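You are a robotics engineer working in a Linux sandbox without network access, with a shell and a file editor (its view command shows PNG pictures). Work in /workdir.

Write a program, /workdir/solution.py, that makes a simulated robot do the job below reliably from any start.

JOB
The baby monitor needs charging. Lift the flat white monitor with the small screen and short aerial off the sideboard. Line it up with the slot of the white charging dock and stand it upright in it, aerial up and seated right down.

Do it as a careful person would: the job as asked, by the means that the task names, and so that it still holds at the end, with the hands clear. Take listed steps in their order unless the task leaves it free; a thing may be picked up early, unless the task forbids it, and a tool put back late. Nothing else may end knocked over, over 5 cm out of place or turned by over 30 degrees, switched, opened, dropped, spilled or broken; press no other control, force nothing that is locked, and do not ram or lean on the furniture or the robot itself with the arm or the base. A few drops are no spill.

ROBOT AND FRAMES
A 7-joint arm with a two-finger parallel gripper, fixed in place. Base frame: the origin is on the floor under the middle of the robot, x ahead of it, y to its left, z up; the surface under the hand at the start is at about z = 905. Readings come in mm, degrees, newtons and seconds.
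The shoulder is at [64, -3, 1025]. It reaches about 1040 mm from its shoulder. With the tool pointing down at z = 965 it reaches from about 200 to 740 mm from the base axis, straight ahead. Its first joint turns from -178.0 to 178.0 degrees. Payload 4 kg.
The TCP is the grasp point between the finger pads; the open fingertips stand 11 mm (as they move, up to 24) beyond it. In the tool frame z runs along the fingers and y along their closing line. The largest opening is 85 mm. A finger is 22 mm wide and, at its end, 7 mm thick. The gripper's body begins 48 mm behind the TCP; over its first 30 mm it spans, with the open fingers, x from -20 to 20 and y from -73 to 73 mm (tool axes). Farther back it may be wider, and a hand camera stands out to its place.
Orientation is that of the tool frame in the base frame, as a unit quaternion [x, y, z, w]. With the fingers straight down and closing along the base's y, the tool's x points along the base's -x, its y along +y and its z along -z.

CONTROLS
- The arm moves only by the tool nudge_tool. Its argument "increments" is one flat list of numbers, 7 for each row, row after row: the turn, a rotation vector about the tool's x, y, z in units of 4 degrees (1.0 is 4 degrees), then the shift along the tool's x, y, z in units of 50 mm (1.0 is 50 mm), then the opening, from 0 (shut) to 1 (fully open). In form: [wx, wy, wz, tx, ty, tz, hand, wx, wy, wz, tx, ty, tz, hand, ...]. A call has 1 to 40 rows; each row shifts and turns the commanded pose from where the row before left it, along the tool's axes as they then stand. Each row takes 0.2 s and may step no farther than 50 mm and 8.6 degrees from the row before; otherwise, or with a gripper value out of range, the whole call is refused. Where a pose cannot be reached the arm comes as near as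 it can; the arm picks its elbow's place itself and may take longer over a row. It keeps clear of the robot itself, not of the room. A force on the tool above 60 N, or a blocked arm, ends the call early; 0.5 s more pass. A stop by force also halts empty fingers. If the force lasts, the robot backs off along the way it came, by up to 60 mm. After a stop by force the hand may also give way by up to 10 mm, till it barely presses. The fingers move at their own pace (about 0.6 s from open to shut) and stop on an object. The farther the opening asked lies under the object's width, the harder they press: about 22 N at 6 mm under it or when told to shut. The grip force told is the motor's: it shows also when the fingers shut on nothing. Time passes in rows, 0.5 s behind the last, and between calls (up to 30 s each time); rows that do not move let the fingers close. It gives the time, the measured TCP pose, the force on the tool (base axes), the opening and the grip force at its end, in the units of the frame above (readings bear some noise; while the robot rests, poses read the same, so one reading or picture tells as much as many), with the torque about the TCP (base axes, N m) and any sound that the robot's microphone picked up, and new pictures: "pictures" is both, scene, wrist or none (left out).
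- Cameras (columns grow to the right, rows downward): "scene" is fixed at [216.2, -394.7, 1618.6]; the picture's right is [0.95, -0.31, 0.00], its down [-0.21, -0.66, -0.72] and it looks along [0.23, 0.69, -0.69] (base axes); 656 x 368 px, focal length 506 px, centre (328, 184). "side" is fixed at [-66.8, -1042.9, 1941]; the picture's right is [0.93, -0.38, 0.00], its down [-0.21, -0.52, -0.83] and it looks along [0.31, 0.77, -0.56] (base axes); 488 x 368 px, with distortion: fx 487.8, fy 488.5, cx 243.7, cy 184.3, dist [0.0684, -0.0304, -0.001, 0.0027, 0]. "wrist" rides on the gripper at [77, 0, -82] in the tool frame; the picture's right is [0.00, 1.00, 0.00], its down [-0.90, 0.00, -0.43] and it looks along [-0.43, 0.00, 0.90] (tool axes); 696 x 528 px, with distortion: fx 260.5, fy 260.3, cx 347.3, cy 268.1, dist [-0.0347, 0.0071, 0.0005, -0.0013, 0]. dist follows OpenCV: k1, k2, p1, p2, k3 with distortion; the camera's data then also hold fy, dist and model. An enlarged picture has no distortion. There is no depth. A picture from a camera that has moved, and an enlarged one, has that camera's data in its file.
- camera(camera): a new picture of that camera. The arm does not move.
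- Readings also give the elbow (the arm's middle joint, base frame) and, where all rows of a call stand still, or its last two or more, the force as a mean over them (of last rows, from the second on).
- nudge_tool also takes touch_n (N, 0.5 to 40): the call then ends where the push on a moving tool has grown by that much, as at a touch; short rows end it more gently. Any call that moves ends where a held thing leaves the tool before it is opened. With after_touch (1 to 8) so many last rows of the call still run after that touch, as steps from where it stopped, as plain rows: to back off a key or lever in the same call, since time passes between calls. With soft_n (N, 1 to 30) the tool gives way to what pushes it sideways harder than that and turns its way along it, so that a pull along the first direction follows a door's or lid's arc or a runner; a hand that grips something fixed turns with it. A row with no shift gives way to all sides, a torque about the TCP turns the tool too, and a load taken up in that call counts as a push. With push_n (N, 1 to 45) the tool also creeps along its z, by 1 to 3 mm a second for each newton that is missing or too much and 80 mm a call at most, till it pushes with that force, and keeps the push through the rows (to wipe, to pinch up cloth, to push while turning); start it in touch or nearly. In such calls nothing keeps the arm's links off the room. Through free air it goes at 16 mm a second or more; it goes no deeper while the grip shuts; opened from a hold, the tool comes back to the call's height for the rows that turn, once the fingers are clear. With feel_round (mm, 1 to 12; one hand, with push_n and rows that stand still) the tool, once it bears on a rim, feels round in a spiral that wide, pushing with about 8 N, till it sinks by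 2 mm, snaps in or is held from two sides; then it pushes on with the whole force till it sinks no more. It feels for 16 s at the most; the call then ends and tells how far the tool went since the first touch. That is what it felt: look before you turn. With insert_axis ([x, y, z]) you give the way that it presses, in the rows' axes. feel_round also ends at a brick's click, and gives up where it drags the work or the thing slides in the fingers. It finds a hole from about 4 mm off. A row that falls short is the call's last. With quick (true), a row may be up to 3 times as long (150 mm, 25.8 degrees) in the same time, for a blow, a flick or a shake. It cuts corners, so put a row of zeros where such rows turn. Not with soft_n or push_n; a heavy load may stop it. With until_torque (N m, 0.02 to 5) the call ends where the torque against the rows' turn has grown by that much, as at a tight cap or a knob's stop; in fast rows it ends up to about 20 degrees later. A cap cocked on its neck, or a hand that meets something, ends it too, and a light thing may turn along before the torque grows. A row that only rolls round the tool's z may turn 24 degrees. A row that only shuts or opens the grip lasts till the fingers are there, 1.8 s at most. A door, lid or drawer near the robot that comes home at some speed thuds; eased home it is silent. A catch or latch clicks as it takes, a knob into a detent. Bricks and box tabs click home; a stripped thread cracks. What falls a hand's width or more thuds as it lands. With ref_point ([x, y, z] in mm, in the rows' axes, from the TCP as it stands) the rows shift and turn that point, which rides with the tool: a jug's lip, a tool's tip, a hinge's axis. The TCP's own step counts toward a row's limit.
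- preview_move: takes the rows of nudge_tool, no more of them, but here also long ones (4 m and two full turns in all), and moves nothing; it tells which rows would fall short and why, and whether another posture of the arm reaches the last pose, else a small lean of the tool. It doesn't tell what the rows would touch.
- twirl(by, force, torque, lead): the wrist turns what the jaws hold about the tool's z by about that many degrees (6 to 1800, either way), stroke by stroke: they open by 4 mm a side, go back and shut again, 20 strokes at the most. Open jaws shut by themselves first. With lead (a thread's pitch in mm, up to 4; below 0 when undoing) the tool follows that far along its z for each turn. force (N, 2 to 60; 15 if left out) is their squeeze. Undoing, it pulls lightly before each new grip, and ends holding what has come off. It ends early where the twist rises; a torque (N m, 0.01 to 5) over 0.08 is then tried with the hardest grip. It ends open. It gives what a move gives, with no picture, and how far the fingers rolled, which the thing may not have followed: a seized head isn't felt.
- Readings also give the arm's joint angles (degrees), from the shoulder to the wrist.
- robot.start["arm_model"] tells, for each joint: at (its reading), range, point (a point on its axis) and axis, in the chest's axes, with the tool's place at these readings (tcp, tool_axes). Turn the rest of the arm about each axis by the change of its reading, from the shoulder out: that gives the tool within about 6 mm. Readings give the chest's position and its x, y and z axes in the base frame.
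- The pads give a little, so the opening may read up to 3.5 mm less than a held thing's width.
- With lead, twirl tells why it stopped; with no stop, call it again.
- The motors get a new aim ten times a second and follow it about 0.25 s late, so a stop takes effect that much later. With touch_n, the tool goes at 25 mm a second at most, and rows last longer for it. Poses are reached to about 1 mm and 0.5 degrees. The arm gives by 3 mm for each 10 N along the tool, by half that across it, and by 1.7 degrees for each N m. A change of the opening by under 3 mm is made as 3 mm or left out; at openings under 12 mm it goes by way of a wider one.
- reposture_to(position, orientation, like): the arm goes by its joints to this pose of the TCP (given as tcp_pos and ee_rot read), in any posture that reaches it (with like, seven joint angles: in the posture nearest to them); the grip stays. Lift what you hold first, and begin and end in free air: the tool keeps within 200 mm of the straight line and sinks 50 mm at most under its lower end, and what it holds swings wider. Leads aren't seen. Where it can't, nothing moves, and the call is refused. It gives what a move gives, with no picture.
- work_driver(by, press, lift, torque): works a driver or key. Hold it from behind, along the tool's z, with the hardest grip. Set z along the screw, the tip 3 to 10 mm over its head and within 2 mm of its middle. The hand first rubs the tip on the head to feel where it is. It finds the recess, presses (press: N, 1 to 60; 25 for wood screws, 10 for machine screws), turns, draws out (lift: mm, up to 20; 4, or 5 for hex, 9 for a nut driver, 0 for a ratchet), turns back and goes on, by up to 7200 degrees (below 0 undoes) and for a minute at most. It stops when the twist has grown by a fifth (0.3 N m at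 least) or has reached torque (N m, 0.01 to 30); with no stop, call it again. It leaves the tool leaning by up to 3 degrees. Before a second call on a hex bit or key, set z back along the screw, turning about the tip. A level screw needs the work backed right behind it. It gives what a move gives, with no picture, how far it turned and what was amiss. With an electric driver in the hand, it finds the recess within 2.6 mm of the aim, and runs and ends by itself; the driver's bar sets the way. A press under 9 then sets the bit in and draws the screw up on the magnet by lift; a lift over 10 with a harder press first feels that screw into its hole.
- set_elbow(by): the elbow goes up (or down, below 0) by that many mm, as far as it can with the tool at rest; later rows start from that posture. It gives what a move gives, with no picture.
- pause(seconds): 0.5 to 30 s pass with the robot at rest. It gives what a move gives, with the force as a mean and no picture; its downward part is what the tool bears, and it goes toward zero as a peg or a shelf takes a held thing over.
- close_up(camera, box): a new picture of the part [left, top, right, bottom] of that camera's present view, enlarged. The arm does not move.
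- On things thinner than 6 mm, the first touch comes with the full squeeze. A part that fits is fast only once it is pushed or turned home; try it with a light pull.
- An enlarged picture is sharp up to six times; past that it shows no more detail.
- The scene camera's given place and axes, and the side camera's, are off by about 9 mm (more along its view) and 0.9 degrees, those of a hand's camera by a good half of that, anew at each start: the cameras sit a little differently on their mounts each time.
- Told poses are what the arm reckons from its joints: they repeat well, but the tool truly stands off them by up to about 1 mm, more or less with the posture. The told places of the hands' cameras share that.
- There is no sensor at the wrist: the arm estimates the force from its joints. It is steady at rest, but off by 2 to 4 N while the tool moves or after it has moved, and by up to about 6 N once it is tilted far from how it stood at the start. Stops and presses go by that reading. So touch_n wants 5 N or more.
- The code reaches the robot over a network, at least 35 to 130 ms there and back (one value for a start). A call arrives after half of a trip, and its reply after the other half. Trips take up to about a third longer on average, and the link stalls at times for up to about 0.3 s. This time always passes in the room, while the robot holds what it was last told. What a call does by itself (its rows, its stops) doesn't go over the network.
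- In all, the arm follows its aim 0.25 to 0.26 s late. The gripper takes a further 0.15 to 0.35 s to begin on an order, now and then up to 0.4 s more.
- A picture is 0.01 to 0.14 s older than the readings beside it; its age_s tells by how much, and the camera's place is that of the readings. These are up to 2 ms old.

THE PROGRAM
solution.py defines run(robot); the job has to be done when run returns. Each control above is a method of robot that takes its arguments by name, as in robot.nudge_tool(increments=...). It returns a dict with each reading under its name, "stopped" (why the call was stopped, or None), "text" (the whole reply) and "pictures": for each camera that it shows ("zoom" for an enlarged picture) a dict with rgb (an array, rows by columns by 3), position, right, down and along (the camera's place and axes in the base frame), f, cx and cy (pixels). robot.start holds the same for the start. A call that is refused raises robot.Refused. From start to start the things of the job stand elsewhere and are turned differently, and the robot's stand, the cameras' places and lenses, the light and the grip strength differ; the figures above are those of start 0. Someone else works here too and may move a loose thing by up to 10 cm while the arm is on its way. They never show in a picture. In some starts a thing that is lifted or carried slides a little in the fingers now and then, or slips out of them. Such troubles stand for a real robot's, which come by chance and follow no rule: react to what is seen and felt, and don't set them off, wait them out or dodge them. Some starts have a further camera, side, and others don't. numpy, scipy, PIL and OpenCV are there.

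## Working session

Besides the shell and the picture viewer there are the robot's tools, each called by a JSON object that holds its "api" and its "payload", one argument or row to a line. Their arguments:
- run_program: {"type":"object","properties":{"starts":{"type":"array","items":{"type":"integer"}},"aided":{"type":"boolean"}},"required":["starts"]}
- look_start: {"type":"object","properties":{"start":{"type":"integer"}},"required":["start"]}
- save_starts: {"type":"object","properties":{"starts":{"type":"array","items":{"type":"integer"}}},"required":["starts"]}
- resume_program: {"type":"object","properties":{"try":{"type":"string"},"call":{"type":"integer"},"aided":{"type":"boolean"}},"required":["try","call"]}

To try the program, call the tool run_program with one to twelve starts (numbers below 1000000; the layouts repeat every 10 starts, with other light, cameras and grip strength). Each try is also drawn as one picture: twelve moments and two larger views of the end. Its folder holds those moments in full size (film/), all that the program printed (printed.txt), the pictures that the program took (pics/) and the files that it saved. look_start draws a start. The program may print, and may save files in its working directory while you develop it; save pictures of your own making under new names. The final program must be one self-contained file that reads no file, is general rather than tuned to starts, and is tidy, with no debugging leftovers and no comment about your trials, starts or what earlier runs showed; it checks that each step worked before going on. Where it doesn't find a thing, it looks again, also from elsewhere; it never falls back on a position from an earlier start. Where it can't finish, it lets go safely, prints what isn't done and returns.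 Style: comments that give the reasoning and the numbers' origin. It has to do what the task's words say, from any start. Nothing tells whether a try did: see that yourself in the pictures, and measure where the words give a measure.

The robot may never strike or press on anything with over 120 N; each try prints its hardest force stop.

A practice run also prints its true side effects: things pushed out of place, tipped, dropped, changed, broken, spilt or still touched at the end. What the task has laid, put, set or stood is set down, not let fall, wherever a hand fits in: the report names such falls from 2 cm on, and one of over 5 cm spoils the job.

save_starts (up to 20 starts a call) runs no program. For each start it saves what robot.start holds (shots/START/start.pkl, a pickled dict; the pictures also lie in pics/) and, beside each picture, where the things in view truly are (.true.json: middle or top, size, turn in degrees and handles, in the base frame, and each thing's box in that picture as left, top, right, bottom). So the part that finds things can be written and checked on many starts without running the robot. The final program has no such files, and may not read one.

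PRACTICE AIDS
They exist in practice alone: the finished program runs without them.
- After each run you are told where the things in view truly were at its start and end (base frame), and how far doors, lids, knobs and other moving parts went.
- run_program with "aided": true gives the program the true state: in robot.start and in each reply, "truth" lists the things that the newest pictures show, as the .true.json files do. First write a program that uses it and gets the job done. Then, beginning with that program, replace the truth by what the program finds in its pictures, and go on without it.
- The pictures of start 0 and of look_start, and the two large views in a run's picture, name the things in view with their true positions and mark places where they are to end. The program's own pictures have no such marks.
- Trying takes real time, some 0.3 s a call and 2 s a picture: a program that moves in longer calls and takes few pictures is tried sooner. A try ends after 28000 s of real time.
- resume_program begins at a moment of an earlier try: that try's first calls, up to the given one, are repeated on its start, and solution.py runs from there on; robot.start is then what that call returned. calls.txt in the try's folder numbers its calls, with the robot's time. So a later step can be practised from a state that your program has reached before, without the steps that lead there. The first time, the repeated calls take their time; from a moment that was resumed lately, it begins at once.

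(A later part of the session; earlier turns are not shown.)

```bash
cd /workdir && ls && cat build.sh && cat src/a_head.py && cat src/b_vision.py
```

```text
__pycache__
build.sh
dev
pics
runs
shots
solution.py
src
src_v1
start0
view
#!/bin/bash
# build.sh [dev]
cd /workdir; cat src/[a-e]_*.py > solution.py; [ "$1" = dev ] && cat src/z_dev.py $2 >> solution.py; python3 -m py_compile solution.py; wc -l solution.py
"""Stand the baby monitor in its charging dock.

The hand camera finds both things by their white outlines on the wood and is calibrated on the
dock. A grip is chosen that suits both places. The monitor is carried low, is watched in the
fingers all the way, is lowered into the slot by touch and is measured once more after letting go.
Whatever goes wrong leads back to looking for the monitor and planning anew.

Lengths are in mm and angles in degrees. A pose is a 4 x 4 matrix in the base frame.
"""
import contextlib
import copy
import itertools

import cv2
import numpy as np
from scipy.ndimage import map_coordinates
from scipy.spatial.transform import Rotation

TOP = 905.0  # the sideboard's top, from the task
X, Y, Z = np.eye(3)


# ------------------------------------------------------------------------------------------ poses

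def shift(vector):
    pose = np.eye(4)
    pose[:3, 3] = vector
    return pose


def turn(vector):
    """The rotation about a vector, by its length in degrees."""
    pose = np.eye(4)
    pose[:3, :3] = cv2.Rodrigues(np.radians(vector, dtype=float))[0]
    return pose


def turn_of(pose):
    return np.degrees(cv2.Rodrigues(pose[:3, :3])[0].ravel())


def invert(pose):
    return np.linalg.inv(pose)


def apply(pose, points):
    return np.asarray(points) @ pose[:3, :3].T + pose[:3, 3]


def norm(vectors):
    return np.linalg.norm(vectors, axis=-1)


def bearing(vector):
    return np.degrees(np.arctan2(vector[1], vector[0]))


def angle(a, b):
    return np.degrees(np.arctan2(norm(np.cross(a, b)), a @ b))


def on_top(x, y, yaw):
    return shift([x, y, TOP]) @ turn(yaw * Z)


DOWN = turn(180 * Y)  # the tool with its fingers down and its camera towards -x


# ----------------------------------------------------------------------------------------- shapes

def rounded_box(half_x, half_y, height, radius):
    """Points that span a box with rounded edges, standing on the origin."""
    half = np.array([half_x, half_y, height / 2])
    ways = np.array([way for way in itertools.product((0, 1), repeat=3) if any(way)])
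    corner = half - radius + radius * ways / norm(ways)[:, None]
    return np.vstack([corner * s for s in itertools.product((-1, 1), repeat=3)]) + half[2] * Z


def ring(half_x, half_y, radius, height):
    """Points that span a level rectangle with rounded corners."""
    arc = np.radians([0, 30, 60, 90])
    corner = np.c_[np.cos(arc), np.sin(arc)] * radius + [half_x - radius, half_y - radius]
    flat = np.vstack([corner * s for s in itertools.product((-1, 1), repeat=2)])
    return np.c_[flat, np.full(len(flat), height)]


class Thing:
    """A thing as convex white parts, with the poses in which it can rest on the origin."""

    def __init__(self, name, parts, block, rests):
        self.name, self.parts, self.rests = name, parts, rests
        self.points = np.vstack(parts)
        self.middle = np.array([0, 0, block[2] / 2])
        # Points on the edges of a block somewhat smaller and of one somewhat larger than the thing.
        grid = np.array(list(itertools.product((-1, -0.4, 0.4, 1), repeat=3)))
        edges = grid[(np.abs(grid) == 1).sum(axis=1) >= 2]
        self.within = self.middle + edges * (np.array(block) / 2 - 7)
        self.around = self.middle + edges * (np.array(block) / 2 + [9, 9, 3])


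# The sizes are those of the two products, measured in enlarged pictures. Each has its origin in
# the middle of its underside, x along its width and its front (screen, lamps) towards -y.
BODY = rounded_box(38, 14, 105, 7.5)
AERIAL = np.vstack([ring(4, 4, 4, 101), ring(4, 4, 4, 135)]) + 28 * X
STANDING = np.eye(4)
LYING = shift([0, 52.5, 14]) @ turn(90 * X)
ON_SIDE = shift([-52.5, 0, 38]) @ turn(90 * Y)
MONITOR = Thing("monitor", [BODY, AERIAL], (76, 28, 105), [STANDING, LYING, ON_SIDE])

RIM, SEAT = 30.0, 12.0  # heights of the dock's rim and of its slot's floor; the slot is 84 x 34
PLATE = rounded_box(55.3, 45.3, 8, 2.4)
COLLAR = np.vstack([ring(50.5, 25, 7.5, 8), ring(50.5, 25, 7.5, RIM - 3), ring(47.5, 22, 4.5, RIM)])
LAMPS = np.array([[-6, -36, 8.5], [6, -36, 8.5]])
DOCK = Thing("dock", [PLATE, COLLAR], (110, 90, 20), [STANDING])


# ----------------------------------------------------------------------------------------- vision

def white_of(picture):
    """The colour of white under this light: wood has little blue, so the bluest pixels are white."""
    rgb = cv2.blur(picture["rgb"], (5, 5)).reshape(-1, 3).astype(float)
    white = np.median(rgb[rgb[:, 2] >= np.percentile(rgb[:, 2], 95)], axis=0)
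    return white / white[2]


class View:
    """A picture as maps that depend little on the light, with the camera that took it.

    `mount` is how the camera truly sits, seen from where it is said to sit.
    """

    def __init__(self, picture, white, mount):
        rgb = cv2.GaussianBlur(picture["rgb"].astype(np.float32), (0, 0), 0.8) / white
        rgb /= max(np.percentile(rgb[::4, ::4].min(axis=2), 98), 1)
        red, green, self.blue = np.moveaxis(rgb + 0.06, 2, 0)  # the offset calms the dark parts
        self.light = rgb.mean(axis=2) + 0.01
        self.warm = np.log(red / self.blue)  # white 0, wood 1.2, wood with a glare on it 0.5
        self.cool = np.log(green / red)  # wood below 0, white 0, the mint aerial 0.2, teal over 0.5
        self.wood = np.clip((self.warm - 0.3) / 0.3, 0, 1)
        self.white = (1 - self.wood) * (self.light > 0.25)
        self.told = shift(picture["position"])
        self.told[:3, :3] = np.transpose([picture["right"], picture["down"], picture["along"]])
        self.mount = mount
        self.focal = np.array([picture["f"], picture.get("fy", picture["f"])])
        self.centre = np.array([picture["cx"], picture["cy"]]) - 0.5  # told from the pixel's corner
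        self.lens = picture.get("dist", np.zeros(5))
        self.size = np.array(rgb.shape[1::-1])

    @property
    def camera(self):
        return self.told @ self.mount

    def project(self, points):
        seen = apply(invert(self.camera), points)
        flat = seen[..., :2] / np.maximum(seen[..., 2:], 1)
        r2 = np.minimum((flat ** 2).sum(axis=-1, keepdims=True), 3)
        return flat * (1 + self.lens[0] * r2 + self.lens[1] * r2 ** 2) * self.focal + self.centre

    def scale(self, point):
        """Pixels to the millimetre at a point."""
        return self.focal[0] / max(apply(invert(self.camera), point)[2], 30)

    def shows(self, pixels):
        return ((pixels >= 0) & (pixels <= self.size - 1)).all(axis=-1)

    def read(self, chart, pixels, outside=0.0):
        return map_coordinates(chart, [pixels[..., 1], pixels[..., 0]], order=1, cval=outside)

    def at(self, chart, points):
        return self.read(chart, self.project(points))


class Outline:
    """Evenly spaced points on the outline of a convex part in a view, with outward normals."""

    def __init__(self, view, part, pose):
        pixels = view.project(apply(pose, part))
        hull = cv2.convexHull(pixels.astype(np.float32), returnPoints=False)[:, 0]
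        after = np.roll(hull, -1)
        sides = pixels[after] - pixels[hull]
        self.corners = pixels[hull]
        self.facing = sides[:, ::-1] * [1, -1] / np.maximum(norm(sides), 1e-6)[:, None]
        run = np.r_[0, np.cumsum(norm(sides))]
        step = 2.5 * view.scale(apply(pose, part.mean(axis=0)))
        where = np.interp(np.arange(0, run[-1], step)[:400], run, np.arange(len(run)))
        side, share = where.astype(int) % len(hull), where[:, None] % 1
        self.points = part[hull[side]] * (1 - share) + part[after[side]] * share
        self.pixels = view.project(apply(pose, self.points))
        self.normals = self.facing[side]

    def covers(self, pixels):
        return ((pixels[:, None] - self.corners) * self.facing).sum(axis=2).max(axis=1) < 2


def free_outline(view, thing, pose, others):
    """The outline points of a thing that are in the picture and not on another white part."""
    outlines = [Outline(view, part, pose) for part in thing.parts]
    covers = [Outline(view, part, place) for other, place in others for part in other.parts]
    found = []
    for outline in outlines:
        keep = view.shows(outline.pixels)
        for cover in outlines + covers:
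            if cover is not outline:
                keep &= ~cover.covers(outline.pixels)
        found.append((outline.points[keep], outline.pixels[keep], outline.normals[keep]))
    return [np.vstack(column) for column in zip(*found)]


def find_edges(view, pixels, normals, reach, any_edge=False):
    """How far along each normal the step from white to wood lies (pixels; nan where none does).

    With `any_edge`, a sharp step in brightness will do where there is no wood behind. Such steps
    are everywhere, so they only serve for an outline that is already nearly right.
    """
    steps = np.arange(-int(reach) - 3, int(reach) + 4)
    lines, steps = pixels[:, None] + normals[:, None] * steps[:, None], steps[2:-2]

    def steepest(rise, least):
        near = np.abs(steps - steps[rise.argmax(axis=1), None]) <= 3
        peak = rise.max(axis=1)
        weight = np.maximum(rise - peak[:, None] / 2, 0) * near
        offset = weight @ steps / np.maximum(weight.sum(axis=1), 1e-9)
        # The black fingers are as grey as the white things, so the inner side must also be bright.
        bright = view.read(view.light, pixels + normals * (offset[:, None] - 3)) > 0.3
        return np.where((peak > least) & bright, offset, np.nan)

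    warm = view.read(view.warm, lines, np.nan)
    offsets = steepest(np.nan_to_num(warm[:, 4:] - warm[:, :-4]), 0.25)
    if any_edge:
        tone = np.log(view.read(view.light, lines, np.nan))
        sharp = steepest(np.nan_to_num(np.abs(tone[:, 3:-1] - tone[:, 1:-3])), 0.08)
        offsets = np.where(np.isnan(offsets), sharp, offsets)
    return offsets


def merit(view, thing, pose, others=()):
    """The share of the outline that lies on an edge, less thrice the share with wood on its inner side."""
    _, pixels, normals = free_outline(view, thing, pose, others)
    if len(pixels) < 20:
        return 0.0
    scale = view.scale(apply(pose, thing.middle))
    close = max(1.2 * scale, 1.0)
    hits = np.abs(find_edges(view, pixels, normals, 2 * close, any_edge=True)) < close
    inner = pixels - normals * max(3 * scale, 2.5)
    misses = (view.read(view.wood, inner) > 0.9) & (view.read(view.light, inner) > 0.25)
    return hits.mean() - 3 * misses.mean()


# The ways in which a fit may move a thing, as rows of [shift, turn] that are all about as likely.
FREE = 10 * np.eye(6)
ON_TOP = FREE[[0, 1, 5]]
LEVEL = FREE[[0, 1, 2, 5]]  # the height is left free for the error of the camera's place
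# The task gives the error of the hand camera's mount as about 5 mm, more along its view, and 0.5 deg.
MOUNT_ERROR = np.array([5, 5, 8, 0.5, 0.5, 0.5])
WIDE, NARROW = (14, 9, 5, 3, 2, 1.5), (3, 2, 1.5, 1)  # how far off edges are sought, round by round


def fit(views, thing, pose, ways, others=(), reaches=WIDE, calibrate=False):
    """Move a thing until its outline lies on the edges in all the views, and give its pose.

    With `calibrate`, the camera's mount is fitted along with it and is left in the views.
    """
    middle = apply(pose, thing.middle)

    def posed(values):
        move = values[:len(ways)] @ ways
        if calibrate:
            error = values[len(ways):] * MOUNT_ERROR
            for view in views:
                view.mount = shift(error[:3]) @ turn(error[3:])
        return shift(middle + move[:3]) @ turn(move[3:]) @ shift(-middle) @ pose

    def gaps(values, edges):
        place = posed(values)
        return np.concatenate([((view.project(apply(place, points)) - pixels) * normals).sum(axis=1)
                               for view, points, pixels, normals in edges])

    values = np.zeros(len(ways) + 6 * calibrate)
    unit = np.eye(len(values))
    for reach in reaches:
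        edges, place = [], posed(values)
        for view in views:
            points, pixels, normals = free_outline(view, thing, place, others)
            scale = view.scale(middle)
            offsets = find_edges(view, pixels, normals, reach * scale, any_edge=reach <= 3)
            keep = np.isfinite(offsets)
            pixels = pixels + normals * offsets[:, None]
            edges.append((view, points[keep], pixels[keep], normals[keep] / scale))
        for _ in range(4):
            gap = gaps(values, edges)
            slopes = np.array([gaps(values + 1e-3 * step, edges) - gap for step in unit]) / 1e-3
            weighted = slopes / (1 + (4 * gap / reach) ** 2)  # stray edges count for little
            prior = reach / 4  # holds what the edges leave open
            values -= np.linalg.solve(weighted @ slopes.T + prior * unit, weighted @ gap + prior * values)
    return posed(values)


def guesses(view, thing, others=(), count=12):
    """The likeliest resting poses of a thing in a wide view: white within, wood around."""
    grid = np.arange(-1100, 1100, 8.0)  # as far as the arm reaches
    spots = np.stack(np.meshgrid(grid, grid, [TOP]), axis=-1).reshape(-1, 3)
    spots = spots[norm(spots[:, :2]) < 1100]
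    white = view.white.copy()
    for other, place in others:
        for part in other.parts:
            cv2.fillConvexPoly(white, Outline(view, part, place).corners.round().astype(np.int32), 0.6)
    likely = (1 - view.wood) * (cv2.blur(white, (21, 21)) > 0.2)
    found = []
    for rest in thing.rests:
        near = spots[view.at(likely, spots + apply(rest, thing.middle)) > 0.5]
        near = near[view.at(view.wood, near[:, None] + ring(85, 85, 85, 0)).mean(axis=1) > 0.25]
        poses = [turn(yaw * Z) @ rest for yaw in range(0, 180, 15)]
        scores = np.array([view.at(view.wood, near[:, None] + apply(pose, thing.around)).mean(axis=1)
                           + 2 * view.at(white, near[:, None] + apply(pose, thing.within)).mean(axis=1)
                           for pose in poses])
        for _ in range(count if len(near) else 0):
            yaw, spot = np.unravel_index(scores.argmax(), scores.shape)
            found.append(shift(near[spot]) @ poses[yaw])
            scores[:, norm(near - near[spot]) < 25] = -1
    return found


def lowest(pose):
    """How high the monitor's lowest point is over the top."""
    return apply(pose, MONITOR.points)[:, 2].min() - TOP


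def face_right_way(view, thing, pose):
    """The outline is much the same after a half turn; the aerial or the lamps tell which is right.

    Gives the pose and how plainly that mark shows (from 1 on it is plain).
    """
    if thing is DOCK:
        poses = [pose, pose @ turn(180 * Z)]
        marks = [view.at(view.light, apply(pose, LAMPS * [4, 1, 1])).mean()
                 / max(view.at(view.light, apply(pose, LAMPS)).min(), 0.1) / 2 for pose in poses]
    else:
        poses = [pose @ shift(thing.middle) @ turn(180 * axis) @ shift(-thing.middle)
                 for axis in (0 * X, Z, X, Y)]
        poses = [other for other in poses if lowest(other) > lowest(pose) - 10]
        stalk = np.linspace([28, 0, 110], [28, 0, 132], 12)
        marks = [2 * np.mean(np.abs(view.at(view.cool, apply(pose, stalk)) - 0.25) < 0.18) for pose in poses]
    return poses[np.argmax(marks)], max(marks)


def by_merit(found):
    return sorted(found, key=lambda option: -option[1])


def settle(view, thing, pose, ways, others=()):
    """Fit a thing from a rough pose. Gives the pose and its merit, which is 1 at best."""
    found = []
    for reaches in (NARROW, WIDE, WIDE):
        pose, mark = face_right_way(view, thing, fit([view], thing, pose, ways, others, reaches))
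        doubt = 0.3 if thing is MONITOR and mark < 1 else 0  # the dock's lamps hide behind its collar
        found.append((pose, merit(view, thing, pose, others) - doubt))
    return by_merit(found)[0]


def nearest_rest(monitor):
    """The resting pose on the origin that has the same side up as the monitor has."""
    flips = [shift(MONITOR.middle) @ turn(180 * axis) @ shift(-MONITOR.middle) for axis in (0 * Z, Z)]
    rests = [rest @ flip for rest in MONITOR.rests for flip in flips]
    return max(rests, key=lambda rest: rest[2, :3] @ monitor[2, :3])


def rested(monitor):
    """The monitor laid flat on the top under it."""
    rest = nearest_rest(monitor)
    return on_top(*apply(monitor, MONITOR.middle)[:2], bearing((monitor @ invert(rest))[:3, 0])) @ rest


def measure(view, thing, pose, others):
    """As `settle`, for a camera whose mount is known: a thing is taken to rest flat on the top or
    in the slot, unless it fits clearly better leaning on something."""
    if thing is DOCK:
        return settle(view, thing, on_top(*pose[:2, 3], bearing(pose[:3, 0])), ON_TOP, others)
    flat = rested(pose)
    if flat[2, 2] > 0.9 and any(norm((flat - dock)[:2, 3]) < 20 for _, dock in others):
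        flat = shift(SEAT * Z) @ flat
    flat, loose = settle(view, thing, flat, ON_TOP, others), settle(view, thing, pose, FREE, others)
    return loose if loose[1] > flat[1] + 0.1 and -3 < lowest(loose[0]) < RIM + 3 else flat


def in_fingers(view, tool, before):
    """The held monitor's pose and its merit. It can slide and swing between the pads."""
    x, y, z = tool[:3, :3].T
    ways = np.array([np.r_[10 * x, 0 * y], np.r_[10 * z, 0 * y], np.r_[0 * y, 10 * y], np.r_[0.3 * y, 0 * y]])
    across = np.cross(y, Z)
    seeds = [shift(tool[:3, 3]) @ turn(swing * y) @ shift(aside * across - down * Z - tool[:3, 3]) @ before
             for down in (0, -5, -11, 4, 8, 13, 19, 26, 34, 43, 53) for aside in (0, -3, 3, -7, 7, -12, 12)
             for swing in (0, -3, 3, -6, 6, -10, 10, -15, 15, -22, 22, -30, 30, -40, 40)]
    seeds.sort(key=lambda pose: -merit(view, MONITOR, pose))
    poses = [fit([view], MONITOR, pose, ways, reaches=NARROW) for pose in [before] + seeds[:12]]
    merits = np.array([merit(view, MONITOR, pose) for pose in poses])
    best = merits.argmax() if merits.max() > merits[0] + 0.05 else 0  # a change has to be plain
    return poses[best], merits[best]


def cord_in_slot(views, dock):
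    """Where along the slot (x of the dock) the cord lies across it, or None.

    The cord is 6 mm thick and, being in the light, is brighter than the slot on both its sides.
    """
    along = np.arange(-38, 39.0)
    across = np.arange(-12, 13, 2.0)
    ridges = []
    for slant in np.linspace(-0.6, 0.6, 13):
        x = along[:, None] + slant * across
        line = np.stack([x, across + 0 * x, RIM + 0 * x], axis=-1)
        shown = []
        for view in views:
            left, cord, right = (view.at(view.blue, apply(dock, line + side * X)) for side in (-5, 0, 5))
            shown.append(np.median(cord / np.maximum(np.maximum(left, right), 0.06), axis=1))
        ridges.append(np.min(shown, axis=0))
    ridge = np.max(ridges, axis=0)
    return along[ridge.argmax()] if ridge.max() > 1.1 else None
```

```bash
cd /workdir && cat src/c_plan.py
```

```text
# --------------------------------------------------------------------------------------- planning

OPEN = 85.0
SAFE = 160.0  # the empty hand travels this high over the top; the docked aerial ends at 147
CARRY = RIM + 5  # the foot's height when carried: just over all that is on the way
OVER = RIM + 20  # its height when crossing the rim, with room for a slide in the fingers
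# Distances from the dock's middle. The corners of the dock and of the monitor take up 112 mm.
WAITING, RESTING = 125.0, 155.0  # where the monitor is checked before it goes in; where it is set down


def fingertip(opening):
    """How far the fingertips stand beyond the TCP: the task gives 11 mm open and 24 mm at most."""
    return 24 - 13 * (opening / OPEN) ** 2


def hand_balls(opening):
    """Balls (x, y, z, radius in the tool frame) that cover the gripper, its camera and the wrist."""
    balls = [(0, 0, -100, 42), (77, 0, -88, 32), (-55, 0, -112, 28), (55, 25, -170, 35), (55, -25, -170, 35),
             (0, 0, -160, 48), (0, 0, -235, 50), (0, 0, -310, 60)]
    for side in (-1, 1):
        balls += [(x, side * (opening / 2 + 3.5), fingertip(opening) - 3, 4) for x in (-7.5, 7.5)]
        balls += [(0, side * (opening / 2 + 14), -28, 15), (0, side * (45 + opening / 9), -65, 19)]
    return np.array(balls, float)


def hand_height(tool, opening=OPEN):
    balls = hand_balls(opening)
    return (apply(tool, balls[:, :3])[:, 2] - balls[:, 3]).min() - TOP


def backed_off(tool, least=75):
    """The pose back along the fingers from which the hand can travel."""
    return tool @ shift(-max(least, (SAFE - hand_height(tool)) / max(-tool[2, 2], 0.3)) * Z)


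def hung(monitor, height=CARRY):
    return shift((height - lowest(monitor)) * Z) @ monitor


def placed_at(pose, other):
    """One pose's orientation at another's place."""
    return shift(other[:3, 3] - pose[:3, 3]) @ pose


def sweep(start, end, step=35, degrees=7, long_way=False, upright=False):
    """Poses from one to another. The turn is made of a tilt and a spin about the tool's own z or,
    to keep a held thing upright, about the vertical. A spin can go either way round."""
    first, last = (placed_at(pose, np.eye(4)) for pose in (start, end))
    if not upright:
        first, last = first.T, last.T
    change = last @ first.T
    axis = np.cross(change[2, :3], Z)
    tilt = angle(change[2, :3], Z) * axis / max(norm(axis), 1e-9)
    spin = bearing((change @ turn(-tilt))[:3, 0])
    if long_way:
        spin -= np.copysign(360, spin)
    way = end[:3, 3] - start[:3, 3]
    count = int(max(norm(way) / step, np.hypot(spin, norm(tilt)) / degrees)) + 1
    poses = []
    for share in np.arange(1, count + 1) / count:
        turned = turn(share * spin * Z) @ turn(share * tilt) @ first
        poses.append(shift(start[:3, 3] + share * way) @ (turned if upright else turned.T))
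    return poses


def ways_round(start, end, via, upright=False):
    """Paths from one pose to another: turning on the way, at either end or at a further place."""
    for long_way in (False, True):
        yield sweep(start, end, long_way=long_way, upright=upright)
        for place in [end, start] + via:
            before, after = placed_at(start, place), placed_at(end, place)
            yield (sweep(start, before) + sweep(before, after, long_way=long_way, upright=upright)
                   + sweep(after, end))


class Arm:
    """The arm's kinematics, to try a motion before it is made."""

    def __init__(self, start):
        model = start["arm_model"]
        chest, tool = shift(start["chest position"]), shift(model["tcp"])
        chest[:3, :3], tool[:3, :3] = np.transpose(start["chest axes"]), np.transpose(model["tool_axes"])
        self.told, self.tool = np.array(model["at"]), chest @ tool
        self.points = apply(chest, model["point"])
        self.axes = model["axis"] @ chest[:3, :3].T / norm(model["axis"])[:, None]
        self.wrist = apply(invert(self.tool), self.points[5])
        # A margin for the real arm's own choice of posture; the elbow is never quite stretched.
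        self.low, self.high = np.transpose(model["range"]) + [[4], [-4]]
        self.low[3] = 14

    def stretch(self, tool):
        """The distance from the shoulder to the wrist; the links allow 735 mm."""
        return norm(apply(tool, self.wrist) - self.points[1])

    def towards(self, joints, goal):
        """The least change of the joints that brings the tool to a pose, as the arm itself moves."""
        for _ in range(25):
            links, points, axes = np.eye(4), [], []
            for point, axis, change in zip(self.points, self.axes, np.radians(joints - self.told)):
                points.append(apply(links, point))
                axes.append(links[:3, :3] @ axis)
                links[:3, :3] = links[:3, :3] @ cv2.Rodrigues(axis * change)[0]
                links[:3, 3] = points[-1] - links[:3, :3] @ point
            tool = links @ self.tool
            error = np.r_[(goal - tool)[:3, 3] / 300, np.radians(turn_of(goal @ invert(tool)))]
            if np.abs(error).max() < 0.003:
                return joints
            slopes = np.c_[np.cross(axes, tool[:3, 3] - points) / 300, axes]
            change = np.degrees(slopes @ np.linalg.solve(slopes.T @ slopes + 1e-4 * np.eye(6), error))
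            joints = joints + change / max(1, np.abs(change).max() / 20)
        return None

    def follow(self, joints, path):
        """The joints at the end of a path, or None where the arm cannot follow it."""
        low, high = np.minimum(self.low, joints - 1), np.maximum(self.high, joints + 1)
        for goal in path:
            joints = self.towards(joints, goal)
            if joints is None or (joints < low).any() or (joints > high).any():
                return None
        return joints

    def posture(self, tool):
        """The plain posture for a pose: the elbow up, in the upright plane through the wrist."""
        heading = bearing(apply(tool, self.wrist) - self.points[1])
        roll = (bearing(tool[:3, 0]) - heading + 180) % 360 - 180
        return self.towards(np.array([heading, 30, 0, 60, 0, 85, roll]), tool)


class Room:
    """What the hand keeps clear of: the top, the wall behind it and the coloured things on it."""

    def __init__(self, view, dock, monitor):
        # The wall's foot is the longest line beyond the dock with wood before it and white behind.
        centre = dock[:3, 3]
        gaps, runs = np.arange(30, 500, 3.0), np.arange(-450, 451, 30.0)
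        best = 0.1
        self.normal, self.distance = np.r_[centre[:2], 0] / norm(centre[:2]), norm(centre[:2]) + 220
        for heading in bearing(centre) + np.arange(-85, 85):
            normal, along = turn(heading * Z)[:3, :2].T
            line = centre + gaps[:, None, None] * normal + runs[:, None] * along
            score = sum(view.at(view.wood, line - near * normal) * view.at(view.white, line + near * normal)
                        for near in (5, 15)) * view.at(view.white, line + 80 * normal) / 2
            score = score.mean(axis=1)
            if score.max() > best:
                best, self.normal, self.distance = score.max(), normal, centre @ normal + gaps[score.argmax()]
        self.along = np.cross(self.normal, Z)

        # A coloured thing is taken to cover all of the top that it hides.
        cool, hidden = view.cool.copy(), Outline(view, BODY, monitor).corners.round().astype(np.int32)
        cv2.fillConvexPoly(cool, hidden, 0)
        cool = cv2.erode(cool, np.ones((5, 5)))
        spots = np.array([self.spot(depth, centre @ self.along + run)
                          for depth in range(0, 450, 10) for run in range(-800, 800, 10)])
        self.clutter = spots[view.at(cool, spots) > 0.5]
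        self.view, self.wood = view, view.wood.copy()
        cv2.fillConvexPoly(self.wood, hidden, 1)

    def depth(self, points):
        """The distance from the wall."""
        return self.distance - points @ self.normal

    def spot(self, depth, run):
        return (self.distance - depth) * self.normal + run * self.along + TOP * Z

    def covered(self, spot):
        """The share of the top round a spot that is not bare wood; the cord covers about 0.06."""
        patch = np.array(list(itertools.product(np.arange(-45, 46, 3.0), np.arange(-45, 46, 3.0), [0])))
        return 1 - self.view.at(self.wood, spot + patch).mean()

    def cost(self, tool, opening, dock):
        """How tight a pose of the hand is; infinite where it would touch."""
        balls = hand_balls(opening)
        centres, radii = apply(tool, balls[:, :3]), balls[:, 3]
        wall = (self.depth(centres) - radii).min()
        gaps = [centres[:, 2] - TOP]
        for part in DOCK.parts:
            gaps.append(norm(np.maximum(np.abs(apply(invert(dock), centres)) - part.max(axis=0), 0)))
        if wall < 16 or (gaps - radii).min() < 1:
            return np.inf
        cost = 2 * max(0, 55 - wall)  # the plug stands 35 mm out of the wall, the switch less
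        low = centres[:, 2] - radii < TOP + SAFE
        if len(self.clutter) and low.any():
            gap = (norm(centres[low, None, :2] - self.clutter[:, :2]) - radii[low, None]).min()
            cost += 5 * max(0, 25 - gap)
        return cost


class Grip:
    """A way to hold the monitor: `pose` is the tool's in the monitor's frame."""

    def __init__(self, across, lean, place, flipped, cost):
        closing = np.eye(4) if across is Y else turn(90 * Z)
        self.pose = shift(place) @ turn(-lean * across) @ closing @ turn(180 * flipped * Z) @ DOWN
        self.width = 28 if across is Y else 76
        self.opening = min(self.width + 30, OPEN)  # for letting go
        self.cost = cost + 20 * (self.pose[2, 0] > 0.2)  # a camera on the upper side sees little


def all_grips():
    """The deepest grips that keep the body within 33 mm behind the TCP, where the fingers' links
    begin to close in, and the aerial 5 mm from the palm.

    Straight down across the thickness is best. Leaning grips reach farther and can stand a fallen
    monitor up. An upright grip across the width has the aerial under the palm and so is shallow.
    """
    table = [(Y, 0, (-3, 0, 77), 0), (Y, 15, (-4, 0, 79), 8), (Y, 30, (-9, 0, 82), 20), (Y, 45, (-12, 0, 83), 35),
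             (X, 0, (0, 0, 94), 120)]
    for side in (-1, 1):
        table += [(X, side * 20, (0, 0, 93), 110), (X, side * 35, (0, 0, 75), 25),
                  (X, side * 50, (0, side * 6, 72), 35), (X, side * 65, (0, side * 6, 68), 50),
                  (X, side * 90, (0, side * 3, 60), 60), (X, side * 120, (0, side * 6, 45), 80),
                  (Y, side * 60, (side * -17, 0, 72), 70)]
    return [Grip(across, lean, place, flipped, cost)
            for across, lean, place, cost in table for flipped in (False, True)]


class Planner:
    """Chooses grips, places and paths that the arm can make without touching anything."""

    def __init__(self, arm, room, dock):
        self.arm, self.room, self.dock = arm, room, dock
        self.grips = all_grips()

    def cost(self, tool, opening):
        stretch = self.arm.stretch(tool)
        if stretch > 730:
            return np.inf
        return self.room.cost(tool, opening, self.dock) + max(0, stretch - 690)

    def follow(self, joints, path, opening):
        if joints is None or any(np.isinf(self.cost(tool, opening)) for tool in path):
            return None
        return self.arm.follow(joints, path)

    def travel(self, joints, start, end):
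        """A path for the empty hand, high over the things, and the joints at its end."""
        middle = (start[:3, 3] + end[:3, 3])[:2]
        inner = shift(np.r_[450 * middle / norm(middle), TOP + SAFE + 80])
        floor = min(hand_height(start), hand_height(end), SAFE) - 10
        for path in ways_round(start, end, [inner]):
            if min(hand_height(tool) for tool in path) > floor:
                after = self.follow(joints, path, OPEN)
                if after is not None:
                    return path, after
        return None, None

    def viewpoint(self, joints, tool, target, monitor, earlier, leans=(0, 15, 30)):
        """A path to where the hand camera sees a point from near by, and not as in earlier views."""
        options = []
        for lean, way, heading in itertools.product(leans, (0, -60, 60), range(0, 360, 30)):
            tilt = turn(-lean * turn((bearing(target) + way) * Z)[:3, 1])
            pose = backed_off(shift(target) @ tilt @ turn(heading * Z) @ DOWN @ shift([-20, 0, -130]), 0)
            cost = self.cost(pose, OPEN) + norm(turn_of(invert(tool) @ pose)) / 10 + lean / 2
            cost += sum(2 * max(0, 90 - angle(pose[:3, 1], view.camera[:3, 0])) for view in earlier)
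            # White on white shows no outline: the monitor should have neither dock nor wall behind it.
            eye, body = apply(pose, [77, 0, -82]), apply(monitor, BODY)
            behind = eye + (body - eye) * (eye[2] - TOP) / (eye[2] - body[:, 2:])
            on_dock = (np.abs(apply(invert(self.dock), behind)[:, :2]) < [65, 55]).all(axis=1)
            cost += 200 * np.mean(on_dock | (self.room.depth(behind) < 10))
            if np.isfinite(cost) and (lean or not way):
                options.append((cost, pose))
        paths = []
        for cost, pose in sorted(options, key=lambda option: option[0]):
            path, _ = self.travel(joints, tool, pose)
            if path:
                paths.append((cost + len(path), path))
            if len(paths) == 8:
                break
        return min(paths, key=lambda option: option[0])[1] if paths else None

    def free_spots(self, monitor, radius):
        """Bare places round the dock, on the monitor's side and away from the wall and the edge."""
        room, dock, middle = self.room, self.dock[:3, 3], apply(monitor, MONITOR.middle)
        deepest = max(280, room.depth(middle))
        side = np.copysign(1, (middle - dock) @ room.along) * room.along

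        def cost(spot):
            depth = room.depth(spot)
            unfit = depth < 130 or depth > deepest or (spot - dock) @ side < -40
            return 1000 * (unfit + min(room.covered(spot), 0.1)) + norm(spot - middle) + abs(depth - 230)

        return sorted((dock + radius * turn(heading * Z)[:3, 0] for heading in range(0, 360, 20)), key=cost)[:3]

    def gap(self, monitor):
        """The level distance from the monitor's middle to the dock's."""
        return norm((apply(monitor, MONITOR.middle) - self.dock[:3, 3])[:2])

    def in_dock(self, backwards, aside=0.0):
        return self.dock @ shift([aside, 0, SEAT]) @ turn(180 * backwards * Z)

    def grip_cost(self, monitor, grip, opening):
        tool = monitor @ grip.pose
        if tool[2, 2] > -0.35:
            return np.inf
        return self.cost(tool, opening) + self.cost(backed_off(tool), opening) / 2

    def rank(self, monitor, goals):
        """All pairs of a grip and a goal that fit at both ends, the cheapest first."""
        pairs = []
        for grip in self.grips:
            here = grip.cost + self.grip_cost(monitor, grip, OPEN)
            if np.isfinite(here):
                pairs += [(here + cost + self.grip_cost(goal, grip, grip.opening), grip, goal)
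                          for cost, goal in goals]
        return sorted((pair for pair in pairs if np.isfinite(pair[0])), key=lambda pair: pair[0])

    def goals(self, monitor):
        """Lists of (cost, pose): the dock, then standing on the top, then lying there anew.

        A place on the top costs what the way on from it does.
        """
        goals = [(0, self.in_dock(False)), (100, self.in_dock(True))]  # the screen is best in front
        yield goals
        spot = shift(self.free_spots(monitor, RESTING)[0])
        for rest in [STANDING] + [nearest_rest(monitor)] * (monitor[2, 2] < 0.7).item():
            poses = [spot @ turn(yaw * Z) @ rest for yaw in range(0, 360, 30)]
            onward = [(self.rank(pose, goals), pose) for pose in poses]
            goals = [(pairs[0][0], pose) for pairs, pose in onward if pairs]
            yield goals

    def carry(self, joints, monitor, grip, goal):
        """The monitor's path from where it hangs to a free spot, turned as the goal is, or None.

        The rest of the way is tried too: over the goal, down, and the open hand back out.
        """
        centre = shift(MONITOR.middle)
        ends = [[hung(goal), goal]]
        if self.gap(goal) < 20:
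            stages = [placed_at(goal, shift(spot)) for spot in self.free_spots(monitor, WAITING)]
            ends = [[hung(stage), hung(stage, OVER), hung(goal, OVER), goal] for stage in stages]
        end = goal @ grip.pose
        for poses in ends:
            stage = poses[0]
            rest = [pose @ grip.pose for a, b in zip(poses, poses[1:]) for pose in sweep(a, b)]
            for path in ways_round(hung(monitor) @ centre, stage @ centre, [], upright=True):
                path = [hung(pose @ invert(centre)) for pose in path]
                after = self.follow(joints, [pose @ grip.pose for pose in path] + rest, grip.width)
                if self.follow(after, sweep(end, backed_off(end)), grip.opening) is not None:
                    return [hung(monitor)] + path
        return None

    def choose(self, joints, tool, monitor):
        """A grip, a goal, the empty hand's path to the grip and the monitor's path, or None."""
        for goals in self.goals(monitor):
            reached = {}
            for _, grip, goal in self.rank(monitor, goals)[:15]:
                if grip not in reached:
                    hold = monitor @ grip.pose
                    path, after = self.travel(joints, tool, backed_off(hold))
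                    after = self.follow(after, sweep(backed_off(hold), hold), OPEN)
                    reached[grip] = path, self.follow(after, sweep(hold, hung(monitor) @ grip.pose), grip.width)
                path, after = reached[grip]
                onward = after is not None and self.carry(after, monitor, grip, goal)
                if onward:
                    return grip, goal, path, onward
        return None


def distance(thing, pose, other):
    """How far any point of a thing lies apart in two poses."""
    return norm(apply(pose, thing.points) - apply(other, thing.points)).max()
```

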